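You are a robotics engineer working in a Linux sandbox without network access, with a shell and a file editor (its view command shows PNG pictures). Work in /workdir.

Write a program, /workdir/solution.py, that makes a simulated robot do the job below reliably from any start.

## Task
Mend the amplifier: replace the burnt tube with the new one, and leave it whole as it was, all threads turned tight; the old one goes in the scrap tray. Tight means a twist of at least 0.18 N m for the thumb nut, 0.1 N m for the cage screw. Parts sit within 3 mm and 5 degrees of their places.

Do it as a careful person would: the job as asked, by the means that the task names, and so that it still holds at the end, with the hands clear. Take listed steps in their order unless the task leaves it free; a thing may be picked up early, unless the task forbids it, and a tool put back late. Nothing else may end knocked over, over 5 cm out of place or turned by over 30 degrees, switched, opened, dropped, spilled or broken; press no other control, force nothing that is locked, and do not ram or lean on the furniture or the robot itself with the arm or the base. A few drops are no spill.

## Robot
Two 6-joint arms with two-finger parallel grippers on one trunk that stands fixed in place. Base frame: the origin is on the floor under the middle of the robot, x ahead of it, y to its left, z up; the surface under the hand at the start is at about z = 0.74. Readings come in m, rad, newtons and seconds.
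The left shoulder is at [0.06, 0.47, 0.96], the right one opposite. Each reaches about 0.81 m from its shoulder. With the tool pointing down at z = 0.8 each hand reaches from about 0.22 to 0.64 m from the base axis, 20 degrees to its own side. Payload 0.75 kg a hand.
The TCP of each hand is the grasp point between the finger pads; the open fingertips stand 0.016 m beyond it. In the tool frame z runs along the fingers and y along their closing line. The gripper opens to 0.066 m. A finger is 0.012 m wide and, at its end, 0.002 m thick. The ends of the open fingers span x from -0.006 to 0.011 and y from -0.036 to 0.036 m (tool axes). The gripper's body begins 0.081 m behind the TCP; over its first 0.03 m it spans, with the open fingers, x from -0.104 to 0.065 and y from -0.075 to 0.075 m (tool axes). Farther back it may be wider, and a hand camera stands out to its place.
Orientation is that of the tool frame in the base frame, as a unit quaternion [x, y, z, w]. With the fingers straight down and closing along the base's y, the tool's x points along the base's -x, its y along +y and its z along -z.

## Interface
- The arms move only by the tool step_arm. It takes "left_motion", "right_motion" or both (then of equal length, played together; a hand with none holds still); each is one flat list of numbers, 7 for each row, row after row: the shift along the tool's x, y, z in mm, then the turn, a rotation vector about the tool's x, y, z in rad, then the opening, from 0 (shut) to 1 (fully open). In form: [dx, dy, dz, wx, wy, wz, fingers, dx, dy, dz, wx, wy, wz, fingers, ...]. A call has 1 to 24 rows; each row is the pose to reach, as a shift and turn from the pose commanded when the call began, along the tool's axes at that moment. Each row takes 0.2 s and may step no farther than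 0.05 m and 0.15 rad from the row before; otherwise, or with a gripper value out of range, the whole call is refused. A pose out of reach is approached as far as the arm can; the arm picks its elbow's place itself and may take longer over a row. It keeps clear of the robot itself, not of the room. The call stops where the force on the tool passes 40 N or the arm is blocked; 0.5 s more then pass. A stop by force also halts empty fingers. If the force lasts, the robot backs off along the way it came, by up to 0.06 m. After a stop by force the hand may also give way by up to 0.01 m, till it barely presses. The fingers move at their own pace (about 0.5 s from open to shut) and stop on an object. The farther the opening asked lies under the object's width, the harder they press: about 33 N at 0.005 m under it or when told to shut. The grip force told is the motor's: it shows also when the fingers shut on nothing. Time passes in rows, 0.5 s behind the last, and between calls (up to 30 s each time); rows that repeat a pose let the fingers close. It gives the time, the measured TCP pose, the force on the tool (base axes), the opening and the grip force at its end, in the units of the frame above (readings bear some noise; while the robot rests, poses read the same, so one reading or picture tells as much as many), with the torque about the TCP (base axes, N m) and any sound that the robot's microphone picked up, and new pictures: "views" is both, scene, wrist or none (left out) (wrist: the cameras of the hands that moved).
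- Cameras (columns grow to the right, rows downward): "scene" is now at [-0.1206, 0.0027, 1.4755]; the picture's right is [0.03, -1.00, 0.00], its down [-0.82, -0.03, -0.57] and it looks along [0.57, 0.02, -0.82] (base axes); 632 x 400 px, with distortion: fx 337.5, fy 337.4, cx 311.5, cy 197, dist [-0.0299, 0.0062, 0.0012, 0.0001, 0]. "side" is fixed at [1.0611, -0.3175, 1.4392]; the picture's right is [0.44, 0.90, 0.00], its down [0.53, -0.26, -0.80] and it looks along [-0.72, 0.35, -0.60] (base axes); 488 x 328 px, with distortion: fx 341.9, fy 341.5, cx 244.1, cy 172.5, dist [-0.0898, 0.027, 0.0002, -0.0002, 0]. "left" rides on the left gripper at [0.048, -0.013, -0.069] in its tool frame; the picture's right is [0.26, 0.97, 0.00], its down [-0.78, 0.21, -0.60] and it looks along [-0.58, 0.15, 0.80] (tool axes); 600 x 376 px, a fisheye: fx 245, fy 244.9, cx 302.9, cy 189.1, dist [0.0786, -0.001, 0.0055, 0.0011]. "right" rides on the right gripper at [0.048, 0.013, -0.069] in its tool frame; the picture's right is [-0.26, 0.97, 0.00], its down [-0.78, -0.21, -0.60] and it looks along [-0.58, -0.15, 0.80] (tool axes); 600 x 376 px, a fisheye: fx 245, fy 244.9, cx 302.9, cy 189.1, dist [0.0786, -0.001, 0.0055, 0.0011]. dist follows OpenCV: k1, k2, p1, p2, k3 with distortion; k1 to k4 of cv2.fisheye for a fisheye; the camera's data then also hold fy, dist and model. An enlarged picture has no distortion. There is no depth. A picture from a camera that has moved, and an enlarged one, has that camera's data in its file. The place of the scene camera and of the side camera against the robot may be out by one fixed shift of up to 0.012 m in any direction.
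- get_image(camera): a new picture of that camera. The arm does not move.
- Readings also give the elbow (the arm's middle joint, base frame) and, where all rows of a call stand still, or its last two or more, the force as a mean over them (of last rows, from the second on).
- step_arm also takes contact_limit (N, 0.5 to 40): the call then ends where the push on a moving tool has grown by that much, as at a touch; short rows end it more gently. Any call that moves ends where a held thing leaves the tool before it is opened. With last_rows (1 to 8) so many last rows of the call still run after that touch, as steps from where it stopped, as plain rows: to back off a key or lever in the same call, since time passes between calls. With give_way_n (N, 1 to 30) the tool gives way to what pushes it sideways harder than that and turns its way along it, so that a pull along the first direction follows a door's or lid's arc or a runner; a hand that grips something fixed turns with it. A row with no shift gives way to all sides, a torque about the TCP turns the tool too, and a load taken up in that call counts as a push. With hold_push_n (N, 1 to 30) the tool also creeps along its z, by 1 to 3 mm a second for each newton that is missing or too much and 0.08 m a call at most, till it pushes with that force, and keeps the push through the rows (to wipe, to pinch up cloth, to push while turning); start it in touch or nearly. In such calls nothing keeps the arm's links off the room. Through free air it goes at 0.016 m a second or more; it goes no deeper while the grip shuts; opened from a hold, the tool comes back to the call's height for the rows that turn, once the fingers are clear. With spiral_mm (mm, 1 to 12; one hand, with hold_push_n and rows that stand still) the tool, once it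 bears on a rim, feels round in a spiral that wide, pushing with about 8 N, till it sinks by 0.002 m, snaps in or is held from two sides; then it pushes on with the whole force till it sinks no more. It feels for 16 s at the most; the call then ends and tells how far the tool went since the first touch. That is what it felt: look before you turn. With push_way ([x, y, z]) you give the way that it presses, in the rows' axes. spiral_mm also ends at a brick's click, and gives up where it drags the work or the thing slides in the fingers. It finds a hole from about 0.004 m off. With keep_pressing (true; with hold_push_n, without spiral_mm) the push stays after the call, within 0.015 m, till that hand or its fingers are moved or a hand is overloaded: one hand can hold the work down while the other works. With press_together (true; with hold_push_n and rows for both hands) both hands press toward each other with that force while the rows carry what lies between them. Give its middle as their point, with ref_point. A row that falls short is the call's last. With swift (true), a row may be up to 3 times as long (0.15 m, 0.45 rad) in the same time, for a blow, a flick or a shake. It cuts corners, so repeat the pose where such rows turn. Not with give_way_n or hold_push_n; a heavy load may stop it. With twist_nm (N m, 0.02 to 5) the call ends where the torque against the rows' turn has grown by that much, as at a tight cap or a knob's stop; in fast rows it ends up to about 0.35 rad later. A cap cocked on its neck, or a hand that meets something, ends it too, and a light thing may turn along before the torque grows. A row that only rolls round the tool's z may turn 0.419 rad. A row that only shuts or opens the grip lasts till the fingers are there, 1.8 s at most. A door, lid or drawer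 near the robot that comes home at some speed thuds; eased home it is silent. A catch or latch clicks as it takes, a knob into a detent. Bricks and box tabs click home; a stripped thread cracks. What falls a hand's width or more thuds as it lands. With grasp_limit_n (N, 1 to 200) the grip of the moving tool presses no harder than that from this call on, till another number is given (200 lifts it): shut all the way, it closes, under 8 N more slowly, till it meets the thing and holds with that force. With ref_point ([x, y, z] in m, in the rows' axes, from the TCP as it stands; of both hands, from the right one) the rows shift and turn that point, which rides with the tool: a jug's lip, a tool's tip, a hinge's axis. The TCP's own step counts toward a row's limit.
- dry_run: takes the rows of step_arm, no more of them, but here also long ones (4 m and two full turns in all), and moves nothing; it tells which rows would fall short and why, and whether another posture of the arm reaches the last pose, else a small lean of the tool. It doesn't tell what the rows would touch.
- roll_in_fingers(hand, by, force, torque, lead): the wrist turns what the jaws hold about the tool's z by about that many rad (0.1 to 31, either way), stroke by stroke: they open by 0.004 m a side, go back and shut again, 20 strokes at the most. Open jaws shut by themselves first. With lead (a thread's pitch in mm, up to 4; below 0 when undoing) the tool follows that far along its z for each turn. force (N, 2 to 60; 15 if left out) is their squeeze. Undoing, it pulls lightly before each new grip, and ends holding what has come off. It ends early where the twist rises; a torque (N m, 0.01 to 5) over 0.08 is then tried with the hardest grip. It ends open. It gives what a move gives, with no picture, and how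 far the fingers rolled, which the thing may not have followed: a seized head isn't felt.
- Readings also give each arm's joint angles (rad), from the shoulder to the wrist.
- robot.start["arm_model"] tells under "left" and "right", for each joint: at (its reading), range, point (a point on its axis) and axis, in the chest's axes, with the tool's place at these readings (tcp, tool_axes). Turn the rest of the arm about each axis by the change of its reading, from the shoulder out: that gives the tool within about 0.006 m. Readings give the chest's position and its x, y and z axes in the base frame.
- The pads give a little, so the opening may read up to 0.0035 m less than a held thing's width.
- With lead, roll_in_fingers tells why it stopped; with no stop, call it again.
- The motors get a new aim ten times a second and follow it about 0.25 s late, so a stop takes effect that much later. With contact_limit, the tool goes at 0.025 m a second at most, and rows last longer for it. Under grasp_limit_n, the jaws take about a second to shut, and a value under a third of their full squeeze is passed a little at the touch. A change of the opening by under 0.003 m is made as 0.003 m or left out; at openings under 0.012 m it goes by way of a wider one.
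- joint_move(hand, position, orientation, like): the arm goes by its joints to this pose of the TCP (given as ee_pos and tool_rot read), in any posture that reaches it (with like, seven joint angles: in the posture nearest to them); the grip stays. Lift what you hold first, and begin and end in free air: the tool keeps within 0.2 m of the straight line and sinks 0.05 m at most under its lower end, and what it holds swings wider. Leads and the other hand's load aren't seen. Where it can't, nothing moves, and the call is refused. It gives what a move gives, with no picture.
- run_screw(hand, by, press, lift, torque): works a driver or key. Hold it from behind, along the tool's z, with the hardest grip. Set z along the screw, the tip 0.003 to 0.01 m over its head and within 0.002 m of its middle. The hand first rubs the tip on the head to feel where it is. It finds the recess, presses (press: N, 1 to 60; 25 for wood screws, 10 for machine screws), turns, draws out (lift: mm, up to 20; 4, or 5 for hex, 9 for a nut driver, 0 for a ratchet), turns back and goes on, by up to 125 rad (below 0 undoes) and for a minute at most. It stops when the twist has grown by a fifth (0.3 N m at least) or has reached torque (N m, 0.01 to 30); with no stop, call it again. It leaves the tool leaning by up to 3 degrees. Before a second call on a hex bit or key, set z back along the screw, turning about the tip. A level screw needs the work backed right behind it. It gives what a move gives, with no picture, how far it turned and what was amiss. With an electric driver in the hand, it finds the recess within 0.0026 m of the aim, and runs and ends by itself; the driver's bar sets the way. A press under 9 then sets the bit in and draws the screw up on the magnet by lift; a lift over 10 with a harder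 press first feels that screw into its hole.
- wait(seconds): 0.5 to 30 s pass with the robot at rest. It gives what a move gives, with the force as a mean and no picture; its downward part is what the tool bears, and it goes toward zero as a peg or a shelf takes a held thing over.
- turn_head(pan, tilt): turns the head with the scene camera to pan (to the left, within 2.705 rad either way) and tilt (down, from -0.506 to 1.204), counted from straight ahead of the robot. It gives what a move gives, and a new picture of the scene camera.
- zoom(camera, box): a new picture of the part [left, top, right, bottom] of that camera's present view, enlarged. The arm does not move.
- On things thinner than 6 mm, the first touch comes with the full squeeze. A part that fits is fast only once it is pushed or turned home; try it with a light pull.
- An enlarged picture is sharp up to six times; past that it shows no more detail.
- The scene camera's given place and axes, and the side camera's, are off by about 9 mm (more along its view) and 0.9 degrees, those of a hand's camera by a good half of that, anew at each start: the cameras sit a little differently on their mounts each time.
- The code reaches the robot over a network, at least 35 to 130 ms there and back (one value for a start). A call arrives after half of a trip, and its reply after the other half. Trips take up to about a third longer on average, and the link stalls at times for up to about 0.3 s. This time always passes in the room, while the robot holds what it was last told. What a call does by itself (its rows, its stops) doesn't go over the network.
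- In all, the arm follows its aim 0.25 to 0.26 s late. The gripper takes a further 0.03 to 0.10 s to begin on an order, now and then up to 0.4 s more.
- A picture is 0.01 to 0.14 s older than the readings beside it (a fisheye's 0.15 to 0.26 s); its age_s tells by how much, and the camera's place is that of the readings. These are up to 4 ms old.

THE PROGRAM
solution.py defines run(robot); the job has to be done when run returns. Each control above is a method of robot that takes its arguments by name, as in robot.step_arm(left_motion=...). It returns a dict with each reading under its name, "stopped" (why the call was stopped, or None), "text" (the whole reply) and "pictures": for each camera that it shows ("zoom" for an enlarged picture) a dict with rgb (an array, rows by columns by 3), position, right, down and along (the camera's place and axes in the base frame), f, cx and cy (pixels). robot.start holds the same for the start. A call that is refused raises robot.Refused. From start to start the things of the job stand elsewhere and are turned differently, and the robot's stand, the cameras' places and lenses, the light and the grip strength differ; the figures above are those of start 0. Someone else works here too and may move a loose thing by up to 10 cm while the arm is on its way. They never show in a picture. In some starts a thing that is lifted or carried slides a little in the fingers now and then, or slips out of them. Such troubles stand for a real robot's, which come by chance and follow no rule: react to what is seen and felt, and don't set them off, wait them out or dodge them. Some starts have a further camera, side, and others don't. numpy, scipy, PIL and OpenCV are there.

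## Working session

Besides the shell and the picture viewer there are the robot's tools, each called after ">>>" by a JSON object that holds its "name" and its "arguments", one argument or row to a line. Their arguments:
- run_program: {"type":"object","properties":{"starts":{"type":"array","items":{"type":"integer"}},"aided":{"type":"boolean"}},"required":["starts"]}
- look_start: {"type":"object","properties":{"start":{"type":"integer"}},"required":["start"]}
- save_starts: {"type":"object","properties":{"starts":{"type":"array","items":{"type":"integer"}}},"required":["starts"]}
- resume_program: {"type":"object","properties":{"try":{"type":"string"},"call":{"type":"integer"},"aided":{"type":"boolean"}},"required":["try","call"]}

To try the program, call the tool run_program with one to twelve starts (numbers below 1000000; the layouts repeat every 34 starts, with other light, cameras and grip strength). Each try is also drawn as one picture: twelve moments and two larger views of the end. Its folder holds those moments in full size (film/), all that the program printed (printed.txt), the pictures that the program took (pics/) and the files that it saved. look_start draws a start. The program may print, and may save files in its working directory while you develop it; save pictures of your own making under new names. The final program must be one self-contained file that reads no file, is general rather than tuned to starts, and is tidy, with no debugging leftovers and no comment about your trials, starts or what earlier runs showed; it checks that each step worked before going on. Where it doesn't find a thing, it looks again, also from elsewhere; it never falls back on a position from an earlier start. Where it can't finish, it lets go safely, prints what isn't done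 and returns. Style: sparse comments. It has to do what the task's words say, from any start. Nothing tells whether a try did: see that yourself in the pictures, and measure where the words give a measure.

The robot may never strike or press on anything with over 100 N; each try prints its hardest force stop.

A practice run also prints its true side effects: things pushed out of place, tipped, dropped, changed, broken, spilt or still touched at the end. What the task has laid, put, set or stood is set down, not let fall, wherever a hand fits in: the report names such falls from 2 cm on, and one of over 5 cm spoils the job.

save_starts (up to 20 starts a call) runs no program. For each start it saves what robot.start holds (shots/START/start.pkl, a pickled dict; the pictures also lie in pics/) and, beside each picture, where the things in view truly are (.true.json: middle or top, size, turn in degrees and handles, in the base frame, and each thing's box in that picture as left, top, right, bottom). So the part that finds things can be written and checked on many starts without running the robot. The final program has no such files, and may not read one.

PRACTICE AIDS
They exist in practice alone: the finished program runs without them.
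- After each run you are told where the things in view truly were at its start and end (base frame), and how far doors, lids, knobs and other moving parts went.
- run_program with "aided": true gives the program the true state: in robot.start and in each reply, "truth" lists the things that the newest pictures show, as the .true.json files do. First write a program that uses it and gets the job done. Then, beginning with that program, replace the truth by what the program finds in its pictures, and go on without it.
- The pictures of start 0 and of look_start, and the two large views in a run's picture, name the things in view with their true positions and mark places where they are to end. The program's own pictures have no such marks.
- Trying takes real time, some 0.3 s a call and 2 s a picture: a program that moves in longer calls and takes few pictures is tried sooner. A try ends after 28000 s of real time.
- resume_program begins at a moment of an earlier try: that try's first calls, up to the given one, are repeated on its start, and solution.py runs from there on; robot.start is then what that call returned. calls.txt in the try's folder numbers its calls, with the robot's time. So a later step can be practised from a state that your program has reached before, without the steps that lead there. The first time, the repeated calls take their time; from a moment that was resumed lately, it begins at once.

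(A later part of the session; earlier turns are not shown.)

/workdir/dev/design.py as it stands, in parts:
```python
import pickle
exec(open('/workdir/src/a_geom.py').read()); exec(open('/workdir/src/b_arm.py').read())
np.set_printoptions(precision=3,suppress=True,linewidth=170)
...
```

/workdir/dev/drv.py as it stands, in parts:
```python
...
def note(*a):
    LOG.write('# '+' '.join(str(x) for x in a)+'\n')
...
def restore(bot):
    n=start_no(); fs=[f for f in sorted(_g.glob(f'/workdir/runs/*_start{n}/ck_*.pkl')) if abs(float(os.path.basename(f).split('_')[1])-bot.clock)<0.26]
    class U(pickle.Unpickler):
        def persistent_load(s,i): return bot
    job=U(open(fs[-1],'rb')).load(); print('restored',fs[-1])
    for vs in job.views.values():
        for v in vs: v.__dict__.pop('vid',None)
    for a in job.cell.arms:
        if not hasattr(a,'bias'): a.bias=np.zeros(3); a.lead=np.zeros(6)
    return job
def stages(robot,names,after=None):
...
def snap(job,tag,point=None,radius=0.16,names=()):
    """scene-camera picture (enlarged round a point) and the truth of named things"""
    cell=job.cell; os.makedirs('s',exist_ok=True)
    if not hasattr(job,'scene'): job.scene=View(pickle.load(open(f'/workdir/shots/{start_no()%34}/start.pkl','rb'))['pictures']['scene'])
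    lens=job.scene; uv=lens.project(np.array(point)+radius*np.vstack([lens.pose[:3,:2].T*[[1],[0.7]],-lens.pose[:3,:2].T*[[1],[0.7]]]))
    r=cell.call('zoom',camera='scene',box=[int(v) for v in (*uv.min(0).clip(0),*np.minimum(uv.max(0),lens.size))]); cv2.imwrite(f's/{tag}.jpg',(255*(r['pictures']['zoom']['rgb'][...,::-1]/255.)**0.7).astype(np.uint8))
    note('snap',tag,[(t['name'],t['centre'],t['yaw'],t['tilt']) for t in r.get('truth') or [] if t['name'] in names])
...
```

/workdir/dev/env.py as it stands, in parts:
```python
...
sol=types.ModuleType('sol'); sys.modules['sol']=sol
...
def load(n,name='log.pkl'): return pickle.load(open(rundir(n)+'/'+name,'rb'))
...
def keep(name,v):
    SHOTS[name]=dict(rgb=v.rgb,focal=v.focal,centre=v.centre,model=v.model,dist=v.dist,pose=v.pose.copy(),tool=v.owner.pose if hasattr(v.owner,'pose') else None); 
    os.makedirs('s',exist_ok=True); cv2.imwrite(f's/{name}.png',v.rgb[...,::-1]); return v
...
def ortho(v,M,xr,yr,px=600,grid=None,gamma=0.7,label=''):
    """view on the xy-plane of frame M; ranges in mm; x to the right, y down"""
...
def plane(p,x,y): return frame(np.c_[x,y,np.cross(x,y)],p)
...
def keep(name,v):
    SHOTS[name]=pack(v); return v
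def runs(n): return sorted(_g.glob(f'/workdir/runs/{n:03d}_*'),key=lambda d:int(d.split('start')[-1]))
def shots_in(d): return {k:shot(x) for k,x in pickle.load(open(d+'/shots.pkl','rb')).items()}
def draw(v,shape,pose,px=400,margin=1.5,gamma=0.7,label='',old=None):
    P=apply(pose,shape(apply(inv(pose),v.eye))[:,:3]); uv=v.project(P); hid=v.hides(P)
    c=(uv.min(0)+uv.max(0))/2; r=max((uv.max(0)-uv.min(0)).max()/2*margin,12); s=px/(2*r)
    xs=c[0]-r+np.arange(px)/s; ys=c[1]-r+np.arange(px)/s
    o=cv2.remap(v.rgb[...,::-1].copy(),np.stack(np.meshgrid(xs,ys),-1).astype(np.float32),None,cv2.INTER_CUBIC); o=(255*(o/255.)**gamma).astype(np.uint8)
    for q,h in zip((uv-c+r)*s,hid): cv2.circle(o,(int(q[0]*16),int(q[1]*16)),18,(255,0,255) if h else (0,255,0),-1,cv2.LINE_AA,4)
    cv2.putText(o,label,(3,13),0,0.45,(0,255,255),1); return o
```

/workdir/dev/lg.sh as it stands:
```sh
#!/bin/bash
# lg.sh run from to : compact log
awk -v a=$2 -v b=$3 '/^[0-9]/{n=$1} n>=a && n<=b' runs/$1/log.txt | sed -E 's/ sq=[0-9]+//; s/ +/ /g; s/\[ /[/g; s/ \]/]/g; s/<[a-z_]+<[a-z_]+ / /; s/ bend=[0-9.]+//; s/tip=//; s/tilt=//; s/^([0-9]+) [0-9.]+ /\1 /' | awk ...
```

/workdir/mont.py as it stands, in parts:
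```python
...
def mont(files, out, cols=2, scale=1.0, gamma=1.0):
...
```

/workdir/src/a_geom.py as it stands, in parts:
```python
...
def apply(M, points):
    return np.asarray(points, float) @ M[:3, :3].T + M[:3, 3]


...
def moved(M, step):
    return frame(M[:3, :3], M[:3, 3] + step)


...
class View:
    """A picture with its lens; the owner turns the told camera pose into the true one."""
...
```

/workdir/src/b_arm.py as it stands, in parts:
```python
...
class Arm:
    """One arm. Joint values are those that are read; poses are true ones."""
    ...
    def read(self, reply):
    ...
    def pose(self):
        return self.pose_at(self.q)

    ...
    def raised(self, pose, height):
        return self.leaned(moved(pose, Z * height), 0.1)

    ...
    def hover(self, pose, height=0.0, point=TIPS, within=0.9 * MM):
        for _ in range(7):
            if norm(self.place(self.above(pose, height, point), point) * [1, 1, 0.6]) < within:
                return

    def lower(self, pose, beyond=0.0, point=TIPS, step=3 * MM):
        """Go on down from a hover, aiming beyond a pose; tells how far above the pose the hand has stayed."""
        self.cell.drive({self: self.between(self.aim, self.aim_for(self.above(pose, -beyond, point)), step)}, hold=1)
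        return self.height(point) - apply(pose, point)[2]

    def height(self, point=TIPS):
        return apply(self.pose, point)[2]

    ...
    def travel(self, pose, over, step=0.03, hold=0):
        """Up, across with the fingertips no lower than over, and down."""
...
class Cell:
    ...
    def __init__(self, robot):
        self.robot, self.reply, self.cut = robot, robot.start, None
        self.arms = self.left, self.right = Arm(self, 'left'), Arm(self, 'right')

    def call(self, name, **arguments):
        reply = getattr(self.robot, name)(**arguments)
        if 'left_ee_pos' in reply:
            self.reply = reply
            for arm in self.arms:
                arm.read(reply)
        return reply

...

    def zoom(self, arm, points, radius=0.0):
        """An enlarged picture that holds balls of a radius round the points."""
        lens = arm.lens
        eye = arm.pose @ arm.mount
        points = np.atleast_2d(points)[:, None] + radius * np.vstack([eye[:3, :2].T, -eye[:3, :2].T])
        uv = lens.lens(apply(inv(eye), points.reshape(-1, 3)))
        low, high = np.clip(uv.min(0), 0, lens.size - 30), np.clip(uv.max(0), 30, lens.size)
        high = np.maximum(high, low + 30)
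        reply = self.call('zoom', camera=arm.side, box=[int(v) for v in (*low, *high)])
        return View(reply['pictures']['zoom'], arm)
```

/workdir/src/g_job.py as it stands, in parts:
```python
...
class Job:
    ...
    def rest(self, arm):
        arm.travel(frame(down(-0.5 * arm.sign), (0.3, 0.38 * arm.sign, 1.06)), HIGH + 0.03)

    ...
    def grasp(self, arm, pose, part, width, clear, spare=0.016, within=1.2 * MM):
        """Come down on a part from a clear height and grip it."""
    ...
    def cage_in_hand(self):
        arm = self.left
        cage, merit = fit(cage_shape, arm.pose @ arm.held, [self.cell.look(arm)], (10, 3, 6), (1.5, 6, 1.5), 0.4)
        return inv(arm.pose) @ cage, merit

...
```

```bash
cd /workdir; dev/lg.sh 034_start68 0 30; grep -A4 snap runs/034_start68/log.txt | tail -8; rm -f v/a.png; python -c "
import cv2,glob
from mont import mont
d='runs/034_start68/'
mont([cv2.imread(f) for f in [d+'s/amp.jpg',d+'s/cage.jpg']+sorted(glob.glob(d+'f/*.jpg'))],'v/a.png',3)"; cat mont.py
```

```text
# ===== prep
1 wait 
# ===== cage_off
2 r go n=1 [300.4 -380.1 1042.7] [-0.2 -0.3] q6=-0.102 w=66.1 F=[12.6 3.7 5.1] 
3 l set_grip n=1 [408.4 2.1 959.2] [3.8 -5.1] q6=2.586 w=38.0 F=[-2.1 4. -7.6] 
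4 l go n=24 [407.6 90.2 975.5] [1.9 -1.9] q6=-0.145 w=38.0 F=[15.8 -19.5 3.1] 
5 l go n=6 [407.5 111.3 965.7] [1.1 -0.9] q6=-0.747 w=38.0 F=[15.3 -16.3 3.4] 
6 l place n=6 [406.9 109.4 956.1] [1. -1.] q6=-0.749 w=38.0 F=[-4. 3.6 0.9]  miss [0.8 0.8 0.1] bias [0.4 0.4 0.]
7 l lower n=6 [407.8 109.1 929.6] [0.2 -0.2] q6=-0.751 w=38.0 F=[1.1 -1.5 4.6] 
8 l place n=7 [408.1 108.9 930.4] [-0.1 -0.] q6=-0.750 w=38.0 F=[0.2 -1.3 4.4]  miss [-0.3 1.3 -2.2] bias [0.3 1.3 -2.]
9 l place n=7 [407.7 111.5 927.2] [-0. 0.1] q6=-0.754 w=38.0 F=[2.5 -2.5 5.5]  miss [0. -1.3 1.] bias [0.3 0.4 -1.4]
10 l place n=7 [407.2 110.5 928.] [0.2 -0.1] q6=-0.751 w=38.0 F=[2. -2.2 5.5]  miss [0.5 -0.3 0.2] bias [0.5 0.3 -1.4]
11 l set_grip n=1 [407.5 110.8 927.3] [0.2 -0.1] q6=-0.753 w=13.7 F=[-0.6 0.1 4.8] 
12 get_image look 
# fit0 cage_shape v=1 at [408.8 109.7 918.7] moved [1.3 -0.5 -1.6] [-0.5 -0.8 0.6] merit 0.63
13 l go<cage_off n=6 [407.8 110.8 943.5] [-0.1 0.1] q6=-0.754 w=13.7 F=[-0.2 0.2 -11.6] 
14 l go<cage_off n=12 [402.7 111. 1076.6] [0.4 -0.2] q6=-0.750 w=13.7 F=[-19. 20.2 -16.8] 
15 l go n=13 [420.5 341.1 1074.2] [0.1 -0.3] q6=-1.217 w=13.7 F=[18.1 -7.4 3.4] 
16 l go n=22 [430.4 494.3 902.5] [0.2 0.5] q6=-0.038 w=13.7 F=[1.1 -0.7 1.1] 
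17 l place n=6 [429.5 494. 881.8] [0.3 0.2] q6=-0.045 w=13.7 F=[1.4 -0.2 1.6]  miss [-0.5 1. -1.9] bias [-0.2 0.5 -1.6]
18 l lower n=7 [431.7 494.9 871.1] [0.9 0.3] q6=-0.044 w=13.7 F=[1.9 -1.6 20.2] 
19 l set_grip n=1 [431.7 494.8 871.6] [0.8 0.3] q6=-0.044 w=29.6 F=[-2.2 0.4 0.2] 
20 l go n=4 [431.3 494.7 909.] [0.7 0.3] q6=-0.044 w=29.6 F=[0.8 -0.2 -8.8] 
21 wait 
# ===== look
22 zoom 
# snap amp [('tube cage', [0.435, 0.494, 0.817], 0.0, 0), ('cage screw', [0.326, 0.494, 0.86], 133.0, 0), ('cage screw', [0.542, 0.495, 0.86], 118.0, 0)]
23 zoom 
# snap cage [('tube cage', [0.435, 0.494, 0.817], 0.0, 0), ('cage screw', [0.326, 0.494, 0.86], 133.0, 0), ('cage screw', [0.542, 0.495, 0.86], 118.0, 0)]
# [[1. -0.0055 0. 0.4324]
 [0.0055 1. 0. 0.495]
 [0. 0. 1. 0.864]
 [0. 0. 0. 1.]]
24 wait 
# snap amp [('tube cage', [0.435, 0.494, 0.817], 0.0, 0), ('cage screw', [0.326, 0.494, 0.86], 133.0, 0), ('cage screw', [0.542, 0.495, 0.86], 118.0, 0)]
23 332.3 zoom  
# snap cage [('tube cage', [0.435, 0.494, 0.817], 0.0, 0), ('cage screw', [0.326, 0.494, 0.86], 133.0, 0), ('cage screw', [0.542, 0.495, 0.86], 118.0, 0)]
# [[ 1.     -0.0055  0.      0.4324]
 [ 0.0055  1.      0.      0.495 ]
 [ 0.      0.      1.      0.864 ]
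 [ 0.      0.      0.      1.    ]]
import sys, cv2, numpy as np
def mont(files, out, cols=2, scale=1.0, gamma=1.0):
    ims=[cv2.imread(f) if isinstance(f,str) else f for f in files]
    if scale!=1: ims=[cv2.resize(i,None,fx=scale,fy=scale,interpolation=cv2.INTER_AREA if scale<1 else cv2.INTER_CUBIC) for i in ims]
    if gamma!=1: ims=[(255*(i/255.)**gamma).astype(np.uint8) for i in ims]
    h=max(i.shape[0] for i in ims); w=max(i.shape[1] for i in ims)
    cols=min(cols,len(ims)); rows=(len(ims)+cols-1)//cols
    M=np.zeros((rows*h,cols*w,3),np.uint8)
    for k,i in enumerate(ims):
        if i.ndim==2: i=cv2.cvtColor(i,cv2.COLOR_GRAY2BGR)
        i=i.copy()
        if isinstance(files[k],str): cv2.putText(i,files[k].split('/')[-1][:-4],(5,15),0,0.5,(0,255,0),1)
        M[k//cols*h:k//cols*h+i.shape[0],k%cols*w:k%cols*w+i.shape[1]]=i
    cv2.imwrite(out,M)
if __name__=='__main__':
    mont(sys.argv[5:],sys.argv[1],int(sys.argv[2]),float(sys.argv[3]),float(sys.argv[4]))
```

View /workdir/v/a.png

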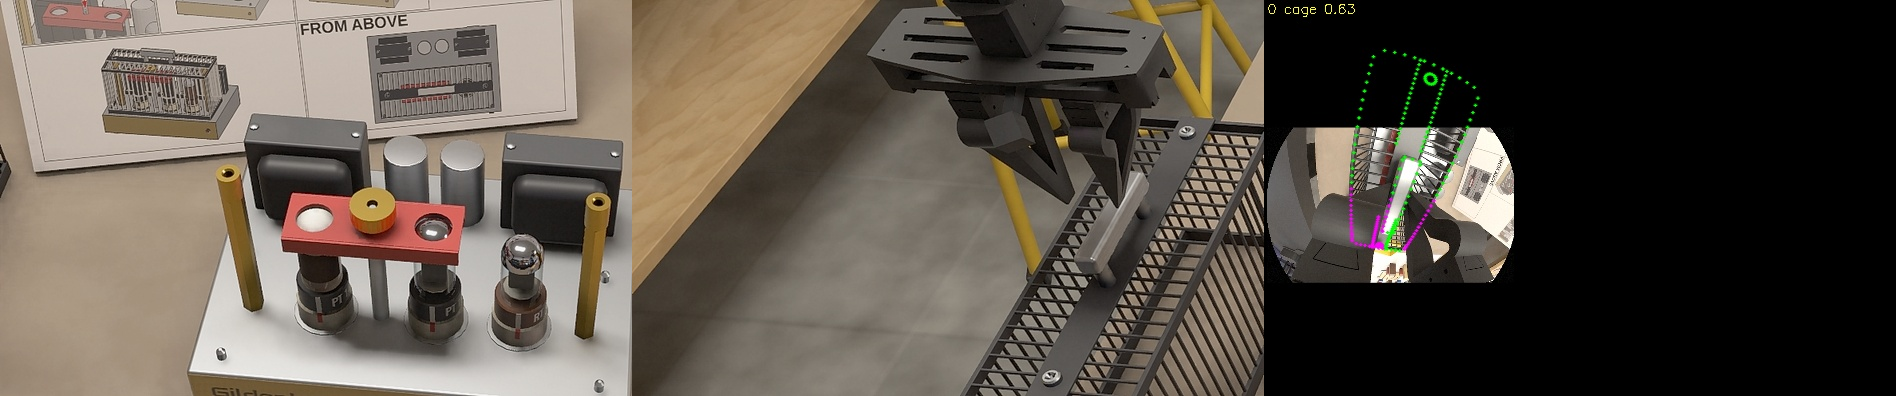

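```bash
cd /workdir; cat > solution.py <<'E'
exec(open('/workdir/dev/drv.py').read())
N=('cage screw','tube cage')
def bring(job):
    arm,amp=job.left,job.amp[job.left]; cage=job.parked.pop(CAGE)
    job.grasp(arm,cage@job.handle,cage,CAGE.grip,0.028,0.024); arm.load=Z*3.
    note('held',gap(inv(job.seated)@amp,arm.held)*1000,'seen',gap(job.seen,job.cage_in_hand()[0])*1000)
    goal=job.goal=amp@inv(arm.held); top=moved(goal,Z*0.145-0.004*amp[:3,1]); up=moved(arm.pose,Z*(top[2,3]-arm.pose[2,3]))
    arm.go(up,step=0.02); arm.travel(arm.raised(moved(top,(up-top)[:3,3]*[0.4,0.4,0]),0),arm.height(),step=0.02); arm.go(top,step=0.02)
    arm.go(moved(goal,Z*0.03-0.003*amp[:3,1]),step=0.012)
def trials(job):
    arm,amp=job.left,job.amp[job.left]; foot=apply(arm.held,-Z*0.124)
    for i,(du,dv) in enumerate([(0,0),(2,0),(0,-2),(4,0),(0,-4),(-4,0),(0,3),(-6,0)]):
        g=moved(job.goal,amp[:3,:3]@[du,dv,0]*MM)
        arm.hover(moved(g,Z*0.013),point=foot); snap(job,f'{i}a',amp[:3,3]-Z*0.06,0.16,N)
        h=arm.lower(g,0.004,foot); note('RESULT',du,dv,round(h*1000,1)); snap(job,f'{i}b',amp[:3,3]-Z*0.06,0.16,N)
def run(robot): stages(robot,[bring,trials])
E
```

```text
(no output)
```

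>>> {"name": "resume_program", "arguments": {
  "try": "034_start68",
  "call": 169,
  "aided": true
}}

```text
start 68: the program ran to its end; ended at 334 s after 0 calls; force stops 0; side effects: none; picture: runs/035_start68/film.png
truly, at the start (base frame, m): tube retainer bar middle [0.409, 0.134, 0.879], turned -90.0 degrees; tube cage middle [0.409, 0.11, 0.873], turned -90.0 degrees; rectifier tube middle [0.409, 0.044, 0.838], turned -90.0 degrees; tube middle [0.409, 0.098, 0.842], turned -90.0 degrees; tube middle [0.317, -0.064, 0.755], turned 11.0 degrees; thumb nut middle [0.409, 0.134, 0.893], turned -90.0 degrees; cage screw middle [0.409, 0.218, 0.916], turned -90.0 degrees; cage screw middle [0.409, 0.002, 0.916], turned -90.0 degrees; burnt tube middle [0.409, 0.17, 0.842], turned -90.0 degrees; scrap top [0.47, -0.274, 0.744], turned -108.0 degrees; tube power amplifier middle [0.445, 0.11, 0.829], turned -90.0 degrees; cross screwdriver middle [0.497, -0.129, 0.755], turned -6.0 degrees; scrap tray middle [0.47, -0.274, 0.756], turned -108.0 degrees; leaflet middle [0.702, 0.244, 0.873], turned -76.0 degrees
truly, at the end (base frame, m): tube retainer bar middle [0.409, 0.134, 0.879], turned -90.0 degrees; tube cage middle [0.435, 0.494, 0.817], turned 0.0 degrees; rectifier tube middle [0.409, 0.044, 0.838], turned -90.0 degrees; tube middle [0.409, 0.098, 0.842], turned -90.0 degrees; tube middle [0.317, -0.064, 0.755], turned 11.0 degrees; thumb nut middle [0.409, 0.134, 0.893], turned -90.0 degrees; cage screw middle [0.326, 0.494, 0.86], turned 133.0 degrees; cage screw middle [0.542, 0.495, 0.86], turned 118.0 degrees; burnt tube middle [0.409, 0.17, 0.842], turned -90.0 degrees; scrap top [0.47, -0.274, 0.744], turned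 -108.0 degrees; scrap tray middle [0.47, -0.274, 0.756], turned -108.0 degrees; leaflet middle [0.702, 0.244, 0.873], turned -76.0 degrees; tube power amplifier middle [0.445, 0.11, 0.829], turned -90.0 degrees; medium diffuser block middle [0.58, -0.535, 0.778], turned 95.0 degrees; cross screwdriver middle [0.497, -0.129, 0.755], turned -6.0 degrees
restored /workdir/runs/034_start68/ck_333.6_look.pkl
FAILED KeyError(<sol.Part object at 0x7fc32c1ecd70>) t=334 n=0 ['bring:4']
```

```bash
cd /workdir; python - <<'E'
s=open('dev/drv.py').read()
s=s.replace("""    for a in job.cell.arms:
        if not hasattr(a,'bias')""","""    parts={p.name:p for p in vars(sol).values() if isinstance(p,sol.Part)}
    job.parked={parts[p.name]:M for p,M in job.parked.items()}
    fresh=sol.Job.__new__(sol.Job)
    for a in job.cell.arms:
        if not hasattr(a,'held'): a.held=None
        if not hasattr(a,'bias')""")
open('dev/drv.py','w').write(s)
E
```

```text
(no output)
```

>>> {"name": "resume_program", "arguments": {
  "try": "034_start68",
  "call": 169,
  "aided": true
}}

```text
start 68: the program ran to its end; ended at 366 s after 20 calls; force stops 1, the hardest at 41 N; side effects: pa cage is still touched; picture: runs/036_start68/film.png
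truly, at the start (base frame, m): tube retainer bar middle [0.409, 0.134, 0.879], turned -90.0 degrees; tube cage middle [0.409, 0.11, 0.873], turned -90.0 degrees; rectifier tube middle [0.409, 0.044, 0.838], turned -90.0 degrees; tube middle [0.409, 0.098, 0.842], turned -90.0 degrees; tube middle [0.317, -0.064, 0.755], turned 11.0 degrees; thumb nut middle [0.409, 0.134, 0.893], turned -90.0 degrees; cage screw middle [0.409, 0.218, 0.916], turned -90.0 degrees; cage screw middle [0.409, 0.002, 0.916], turned -90.0 degrees; burnt tube middle [0.409, 0.17, 0.842], turned -90.0 degrees; scrap top [0.47, -0.274, 0.744], turned -108.0 degrees; tube power amplifier middle [0.445, 0.11, 0.829], turned -90.0 degrees; cross screwdriver middle [0.497, -0.129, 0.755], turned -6.0 degrees; scrap tray middle [0.47, -0.274, 0.756], turned -108.0 degrees; leaflet middle [0.702, 0.244, 0.873], turned -76.0 degrees
truly, at the end (base frame, m): tube retainer bar middle [0.409, 0.134, 0.879], turned -90.0 degrees; tube cage middle [0.408, 0.11, 0.881], turned -90.0 degrees; rectifier tube middle [0.409, 0.044, 0.838], turned -90.0 degrees; tube middle [0.409, 0.098, 0.842], turned -90.0 degrees; tube middle [0.317, -0.064, 0.755], turned 11.0 degrees; thumb nut middle [0.409, 0.134, 0.893], turned -90.0 degrees; cage screw middle [0.409, 0.218, 0.923], turned 55.0 degrees; cage screw middle [0.408, 0.001, 0.925], turned 28.0 degrees; burnt tube middle [0.409, 0.17, 0.842], turned -90.0 degrees; scrap top [0.47, -0.274, 0.744], turned -108.0 degrees; tube power amplifier middle [0.445, 0.11, 0.829], turned -90.0 degrees; cross screwdriver middle [0.497, -0.129, 0.755], turned -6.0 degrees; leaflet middle [0.702, 0.244, 0.873], turned -76.0 degrees; scrap tray middle [0.47, -0.274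, 0.756], turned -108.0 degrees; medium diffuser block middle [0.58, -0.535, 0.778], turned 95.0 degrees
restored /workdir/runs/034_start68/ck_333.6_look.pkl
bring ok t=353 n=11 real=20
FAILED Trouble('stopped in row 4 (left hand): the force on the tool passed its limit at 41 N (the readings are from after the stop)') t=366 n=20 ['trials:14', 'hover:223', 'place_logged:34', 'place:216', 'drive:330']
```

```bash
cd /workdir; grep -E "RESULT|snap|held|seen|^ " runs/036_start68/log.txt | sed "s/'tube cage', //; s/'cage screw', //g; s/# snap//" | cut -c1-170; grep -c miss runs/036_start68/log.txt
```

```text
# held [-0.2177 -0.1853 -0.9229 -1.9583 -7.6334  3.3146] seen [  1.9628  -1.7098  -4.1727 -13.5037  18.8689  11.6724]
 0a [([0.409, 0.11, 0.886], -90.0, 1), ([0.408, 0.217, 0.928], 43.0, 1), ([0.409, 0.003, 0.931], 28.0, 1)]
# RESULT 0 0 -0.8
 0b [([0.409, 0.11, 0.873], -90.0, 0), ([0.409, 0.218, 0.922], 43.0, 0), ([0.409, 0.002, 0.922], 28.0, 0)]
6
```

```bash
cd /workdir; dev/lg.sh 036_start68 0 30 | cut -c1-160; rm -f v/a.png; python mont.py v/a.png 2 1 1 runs/036_start68/s/0a.jpg runs/036_start68/s/0b.jpg
```

```text
# ===== bring
1 l set_grip<grasp n=1 [432.1 495. 910.7] [0.8 0.4] q6=-0.043 w=37.6 F=[6.2 0.8 -5.7] 
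2 l go n=7 [432. 494.4 914.2] [0.2 -0.] q6=-0.049 w=37.6 F=[0. 0.6 5.4] 
3 l place n=6 [431.2 494.8 898.8] [-0.2 0.1] q6=-0.046 w=37.6 F=[2.4 -1.1 5.3]  miss [1.1 0.2 1.] bias [0.5 0.6 -1.]
4 l lower<grasp n=6 [431.9 494.9 871.2] [-0.1 0.1] q6=-0.043 w=37.6 F=[1. -1. 5.7] 
5 l set_grip<grasp n=1 [431.6 494.9 870.] [-0.3 0.1] q6=-0.045 w=12.2 F=[-5.1 -2.1 0.8] 
6 get_image look<cage_in_hand 
# fit0 cage_shape v=1 at [430.7 494.4 865.6] moved [-1.7 -0.5 1.6] [1.4 1. 0.2] merit 0.58
# held [-0.2177 -0.1853 -0.9229 -1.9583 -7.6334 3.3146] seen [1.9628 -1.7098 -4.1727 -13.5037 18.8689 11.6724]
7 l go n=12 [430.8 494.1 1069.6] [-0.5 0.1] q6=-0.047 w=12.2 F=[-6.6 -1.5 -13.] 
8 l go<travel n=13 [415. 265.6 1073.1] [0.2 0.3] q6=-1.024 w=12.2 F=[-14.1 9.6 -14.8] 
9 l go n=8 [401.8 111.9 1073.8] [0.2 0.1] q6=-0.750 w=12.2 F=[-17.6 19.6 -18.6] 
10 l go n=10 [404.1 110.4 953.6] [-0. 0.4] q6=-0.744 w=12.2 F=[8.5 -9.1 -0.1] 
11 wait 
# ===== trials
12 l place<hover n=6 [407. 108.6 943.7] [0.5 -0.] q6=-0.744 w=12.2 F=[0.8 -1.9 1.8]  miss [-0.3 3.1 -4.3] bias [-0.1 2.8 -3.9]
13 l place<hover n=6 [406.6 113.4 936.6] [0.1 0.1] q6=-0.754 w=12.2 F=[3.1 -4.8 1.4]  miss [1. -2. 2.8] bias [0.4 1. -1.4]
14 l place<hover n=7 [408.2 110.7 942.2] [0.3 0.] q6=-0.750 w=12.2 F=[0.5 -1.6 2.5]  miss [-0.8 0.9 -2.8] bias [0. 1.5 -3.9]
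15 l place<hover n=7 [407.6 112. 937.5] [0.1 0.1] q6=-0.750 w=12.2 F=[0.4 -2.5 1.3]  miss [0. -0.6 1.8] bias [0. 1.2 -2.3]
16 l place<hover n=7 [407.4 111.2 939.2] [0.3 0.2] q6=-0.748 w=12.2 F=[2.3 -4.5 1.1]  miss [-0.3 0.1 0.2] bias [-0.1 1.2 -2.3]
17 zoom 
# snap 0a [('tube cage', [0.409, 0.11, 0.886], -90.0, 1), ('cage screw', [0.408, 0.217, 0.928], 43.0, 1), ('cage screw', [0.409, 0.003, 0.931], 28.0, 1)]
18 l lower n=7 [408.1 110.9 925.6] [0.6 -0.3] q6=-0.748 w=12.2 F=[3.4 -4.7 7.5] 
# RESULT 0 0 -0.8
19 zoom 
# snap 0b [('tube cage', [0.409, 0.11, 0.873], -90.0, 0), ('cage screw', [0.409, 0.218, 0.922], 43.0, 0), ('cage screw', [0.409, 0.002, 0.922], 28.0, 0)]
20 l place<hover n=7 [406. 111.6 934.3] [0.1 0.9] q6=-0.752 w=12.2 F=[2.4 -2.4 1.] stops so far: 1, the hardest at 41 N | stopped in row 4 (left hand): the forc
```

View /workdir/v/a.png

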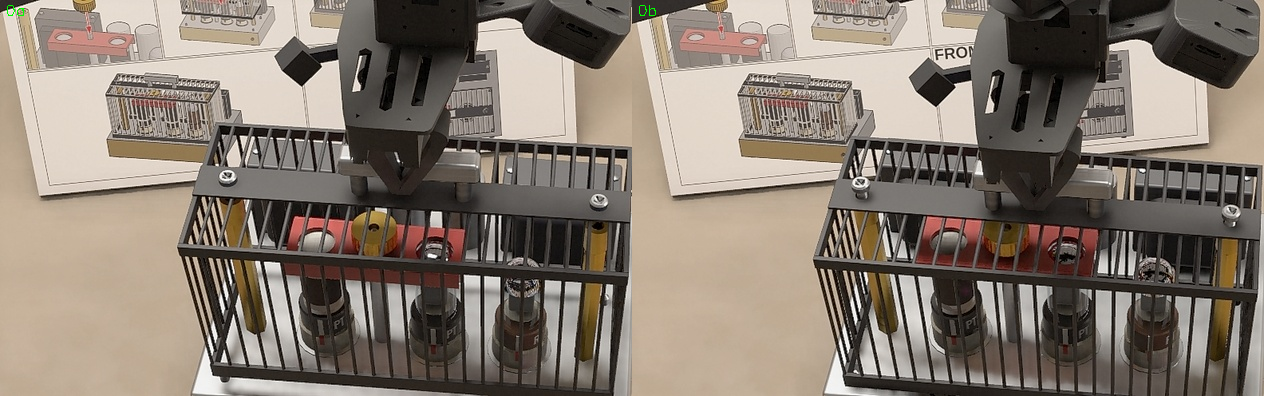

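```bash
cd /workdir; python - <<'E'
s=open('solution.py').read()
s=s.replace("[(0,0),(2,0),(0,-2),(4,0),(0,-4),(-4,0),(0,3),(-6,0)]","[(2,0),(0,-2),(-2,2),(4,0),(0,-4),(-4,0),(0,4),(-6,0)]")
s=s.replace("Z*0.013),point=foot)","Z*0.016),point=foot,within=1.2*MM)")
s=s.replace("""snap(job,f'{i}b',amp[:3,3]-Z*0.06,0.16,N)
""","""snap(job,f'{i}b',amp[:3,3]-Z*0.06,0.16,N)
        arm.go(moved(arm.pose,Z*0.022),step=0.004,hold=1)
""").replace("[bring,trials]","[trials]")
open('solution.py','w').write(s)
E
```

```text
(no output)
```

>>> {"name": "resume_program", "arguments": {
  "try": "036_start68",
  "call": 180,
  "aided": true
}}

```text
start 68: the program ran to its end; ended at 451 s after 65 calls; force stops 0; side effects: pa cage is still touched; picture: runs/037_start68/film.png
truly, at the start (base frame, m): tube retainer bar middle [0.409, 0.134, 0.879], turned -90.0 degrees; tube cage middle [0.409, 0.11, 0.873], turned -90.0 degrees; rectifier tube middle [0.409, 0.044, 0.838], turned -90.0 degrees; tube middle [0.409, 0.098, 0.842], turned -90.0 degrees; tube middle [0.317, -0.064, 0.755], turned 11.0 degrees; thumb nut middle [0.409, 0.134, 0.893], turned -90.0 degrees; cage screw middle [0.409, 0.218, 0.916], turned -90.0 degrees; cage screw middle [0.409, 0.002, 0.916], turned -90.0 degrees; burnt tube middle [0.409, 0.17, 0.842], turned -90.0 degrees; scrap top [0.47, -0.274, 0.744], turned -108.0 degrees; tube power amplifier middle [0.445, 0.11, 0.829], turned -90.0 degrees; cross screwdriver middle [0.497, -0.129, 0.755], turned -6.0 degrees; scrap tray middle [0.47, -0.274, 0.756], turned -108.0 degrees; leaflet middle [0.702, 0.244, 0.873], turned -76.0 degrees
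truly, at the end (base frame, m): tube retainer bar middle [0.409, 0.134, 0.879], turned -90.0 degrees; tube cage middle [0.41, 0.113, 0.896], turned -90.0 degrees; rectifier tube middle [0.409, 0.044, 0.838], turned -90.0 degrees; tube middle [0.409, 0.098, 0.842], turned -90.0 degrees; tube middle [0.317, -0.064, 0.755], turned 11.0 degrees; thumb nut middle [0.409, 0.134, 0.893], turned -90.0 degrees; cage screw middle [0.414, 0.225, 0.943], turned 81.0 degrees; cage screw middle [0.41, 0.011, 0.948], turned 5.0 degrees; burnt tube middle [0.409, 0.17, 0.842], turned -90.0 degrees; scrap top [0.47, -0.274, 0.744], turned -108.0 degrees; tube power amplifier middle [0.445, 0.11, 0.829], turned -90.0 degrees; cross screwdriver middle [0.497, -0.129, 0.755], turned -6.0 degrees; leaflet middle [0.702, 0.244, 0.873], turned -76.0 degrees; scrap tray middle [0.47, -0.274, 0.756], turned -108.0 degrees; medium diffuser block middle [0.58, -0.535, 0.778], turned 95.0 degrees
restored /workdir/runs/036_start68/ck_353.3_bring.pkl
trials ok t=451 n=65 real=114
```

```bash
cd /workdir; grep -E "RESULT|snap|held|seen|^ " runs/037_start68/log.txt | sed "s/'tube cage', //; s/'cage screw', //g; s/# snap//" | cut -c1-170; grep -c miss runs/037_start68/log.txt
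```

```text
 0a [([0.409, 0.107, 0.89], -90.0, 1), ([0.408, 0.217, 0.932], 43.0, 1), ([0.41, 0.0, 0.935], 28.0, 1)]
# RESULT 2 0 -0.5
 0b [([0.409, 0.11, 0.873], -90.0, 0), ([0.409, 0.218, 0.922], 41.0, 0), ([0.409, 0.002, 0.922], 29.0, 0)]
 1a [([0.406, 0.11, 0.89], -90.0, 0), ([0.406, 0.218, 0.933], 41.0, 0), ([0.406, 0.002, 0.933], 29.0, 0)]
# RESULT 0 -2 -1.0
 1b [([0.409, 0.11, 0.873], -90.0, 0), ([0.412, 0.219, 0.923], 64.0, 48), ([0.409, 0.002, 0.922], 22.0, 0)]
 2a [([0.411, 0.114, 0.889], -90.0, 1), ([0.413, 0.222, 0.941], 67.0, 45), ([0.412, 0.007, 0.931], 24.0, 1)]
# RESULT -2 2 -0.5
 2b [([0.41, 0.11, 0.874], -90.0, 1), ([0.414, 0.219, 0.924], 67.0, 46), ([0.412, 0.004, 0.926], 24.0, 0)]
 3a [([0.407, 0.107, 0.89], -90.0, 1), ([0.411, 0.215, 0.94], 67.0, 46), ([0.409, -0.001, 0.932], 24.0, 1)]
# RESULT 4 0 1.6
 3b [([0.409, 0.108, 0.876], -90.0, 1), ([0.413, 0.216, 0.929], 67.0, 45), ([0.409, 0.003, 0.924], 9.0, 60)]
 4a [([0.403, 0.112, 0.888], -90.0, 2), ([0.407, 0.22, 0.941], 67.0, 45), ([0.403, 0.007, 0.935], 7.0, 60)]
# RESULT 0 -4 0.2
 4b [([0.407, 0.11, 0.875], -90.0, 2), ([0.408, 0.219, 0.925], 69.0, 47), ([0.404, 0.006, 0.924], 6.0, 62)]
 5a [([0.41, 0.115, 0.889], -90.0, 2), ([0.411, 0.224, 0.94], 69.0, 47), ([0.408, 0.011, 0.939], 6.0, 61)]
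# RESULT -4 0 1.8
 5b [([0.411, 0.114, 0.877], -89.0, 2), ([0.413, 0.225, 0.923], 80.0, 64), ([0.411, 0.011, 0.93], 4.0, 64)]
 6a [([0.411, 0.109, 0.892], -90.0, 2), ([0.415, 0.22, 0.938], 80.0, 64), ([0.411, 0.006, 0.944], 4.0, 63)]
# RESULT 0 4 -1.1
 6b [([0.411, 0.11, 0.874], -90.0, 1), ([0.416, 0.22, 0.924], 81.0, 64), ([0.412, 0.006, 0.924], 4.0, 63)]
 7a [([0.406, 0.116, 0.891], -90.0, 2), ([0.412, 0.226, 0.942], 82.0, 64), ([0.407, 0.012, 0.941], 5.0, 63)]
# RESULT -6 0 1.0
 7b [([0.409, 0.114, 0.877], -90.0, 2), ([0.413, 0.225, 0.923], 81.0, 63), ([0.409, 0.011, 0.929], 5.0, 65)]
32
```

```bash
cd /workdir; python - <<'E'
s=open('src/b_arm.py').read()
a=s.index('    def zoom(self, arm')
s=s[:a]+'''    def zoom(self, arm, points, radius=0.0):
        """An enlarged picture, by a hand or else by the head, that holds balls of a radius round the points."""
        lens, eye, camera = (arm.lens, arm.pose @ arm.mount, arm.side) if arm else (self.head, self.head.pose, 'scene')
        points = np.atleast_2d(points)[:, None] + radius * np.vstack([eye[:3, :2].T, -eye[:3, :2].T])
        uv = lens.lens(apply(inv(eye), points.reshape(-1, 3)))
        low, high = np.clip(uv.min(0), 0, lens.size - 30), np.clip(uv.max(0), 30, lens.size)
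        high = np.maximum(high, low + 30)
        reply = self.call('zoom', camera=camera, box=[int(v) for v in (*low, *high)])
        return View(reply['pictures']['zoom'], arm)
'''
s=s.replace('''        self.arms = self.left, self.right = Arm(self, 'left'), Arm(self, 'right')
''','''        self.arms = self.left, self.right = Arm(self, 'left'), Arm(self, 'right')
        self.head = View(robot.start['pictures']['scene'])
''')
open('src/b_arm.py','w').write(s)
s=open('dev/drv.py').read()
s=s.replace("    fresh=sol.Job.__new__(sol.Job)\n","    if not hasattr(job.cell,'head'): job.cell.head=View(pickle.load(open(f'/workdir/shots/{n}/start.pkl','rb'))['pictures']['scene'])\n")
open('dev/drv.py','w').write(s)
E
cat > solution.py <<'E'
exec(open('/workdir/dev/drv.py').read())
def ref(job):
    amp=job.amp[job.left]; job.rest(job.right)
    keep('ref',job.cell.zoom(None,apply(amp,[(x,y,z) for x in (-.126,.126) for y,z in ((-.051,-.124),(.051,0.02))]),0.012)); pickle.dump(amp,open('amp.pkl','wb'))
def run(robot): stages(robot,[ref])
E
```

```text
(no output)
```

>>> {"name": "save_starts", "arguments": {
  "starts": [68,69,72,83]
}}

```text
shots/68: start.pkl, pics/000_scene.true.json, pics/000_right.true.json, pics/000_left.true.json, pics/000_side.true.json
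shots/69: start.pkl, pics/000_scene.true.json, pics/000_right.true.json, pics/000_left.true.json, pics/000_side.true.json
shots/72: start.pkl, pics/000_scene.true.json, pics/000_right.true.json, pics/000_left.true.json, pics/000_side.true.json
shots/83: start.pkl, pics/000_scene.true.json, pics/000_right.true.json, pics/000_left.true.json, pics/000_side.true.json
```

>>> {"name": "resume_program", "arguments": {
  "try": "033_start68",
  "call": 145
}}

```text
start 68: the program ran to its end; ended at 292 s after 3 calls; force stops 0; side effects: none; picture: runs/039_start68/film.png
truly, at the start (base frame, m): tube retainer bar middle [0.409, 0.134, 0.879], turned -90.0 degrees; tube cage middle [0.409, 0.11, 0.873], turned -90.0 degrees; rectifier tube middle [0.409, 0.044, 0.838], turned -90.0 degrees; tube middle [0.409, 0.098, 0.842], turned -90.0 degrees; tube middle [0.317, -0.064, 0.755], turned 11.0 degrees; thumb nut middle [0.409, 0.134, 0.893], turned -90.0 degrees; cage screw middle [0.409, 0.218, 0.916], turned -90.0 degrees; cage screw middle [0.409, 0.002, 0.916], turned -90.0 degrees; burnt tube middle [0.409, 0.17, 0.842], turned -90.0 degrees; scrap top [0.47, -0.274, 0.744], turned -108.0 degrees; tube power amplifier middle [0.445, 0.11, 0.829], turned -90.0 degrees; cross screwdriver middle [0.497, -0.129, 0.755], turned -6.0 degrees; scrap tray middle [0.47, -0.274, 0.756], turned -108.0 degrees; leaflet middle [0.702, 0.244, 0.873], turned -76.0 degrees
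truly, at the end (base frame, m): tube retainer bar middle [0.409, 0.134, 0.879], turned -90.0 degrees; tube cage middle [0.409, 0.11, 0.873], turned -90.0 degrees; rectifier tube middle [0.409, 0.044, 0.838], turned -90.0 degrees; tube middle [0.409, 0.098, 0.842], turned -90.0 degrees; tube middle [0.317, -0.064, 0.755], turned 11.0 degrees; thumb nut middle [0.409, 0.134, 0.893], turned -90.0 degrees; cage screw middle [0.409, 0.218, 0.922], turned 42.0 degrees; cage screw middle [0.409, 0.002, 0.922], turned 27.0 degrees; burnt tube middle [0.409, 0.17, 0.842], turned -90.0 degrees; scrap top [0.47, -0.274, 0.744], turned -108.0 degrees; tube power amplifier middle [0.445, 0.11, 0.829], turned -90.0 degrees; cross screwdriver middle [0.497, -0.129, 0.755], turned -6.0 degrees; scrap tray middle [0.47, -0.274, 0.756], turned -108.0 degrees; leaflet middle [0.702, 0.244, 0.873], turned -76.0 degrees; medium diffuser block middle [0.58, -0.535, 0.778], turned 95.0 degrees
restored /workdir/runs/033_start68/ck_290.1_undo_right_screw.pkl
ref ok t=292 n=3 real=2
```

```bash
cd /workdir; rm -f v/a.png; python - <<'E'
exec(open('dev/env.py').read())
d=runs(38)[0]; v=shots_in(d)['ref']; amp=pickle.load(open(d+'/amp.pkl','rb'))
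M,q=fit(cage_shape,amp,[v],(20,20,0),(0,0,2),0.5); print(q,gap(amp,M)*1000)
a=draw(v,cage_shape,M,700,1.15)[100:]
b=ortho(v,M@plane((0,-0.050,0),X,-Z),(-140,140),(-15,140),px=1100,grid=10)
mont([a,b],'v/a.png',2)
E
```

```text
Traceback (most recent call last):
  File "<stdin>", line 2, in <module>
IndexError: list index out of range
```

View /workdir/v/a.png

```text
The path /workdir/v/a.png does not exist. Please provide a valid path.
```

```bash
cd /workdir; rm -f v/a.png; python - <<'E'
exec(open('dev/env.py').read())
d=runs(39)[0]; v=shots_in(d)['ref']; amp=pickle.load(open(d+'/amp.pkl','rb'))
M,q=fit(cage_shape,amp,[v],(20,20,0),(0,0,2),0.5); print(q,gap(amp,M)*1000)
a=draw(v,cage_shape,M,700,1.15)[100:]
b=ortho(v,M@plane((0,-0.050,0),X,-Z),(-140,140),(-15,140),px=1100,grid=10)
cv2.imwrite('v/a.png',np.hstack([a[:600],b[:600]]))
E
```

```text
0.5776328217253895 [12.7977 -3.6976  0.      0.      0.     -3.435 ]
```

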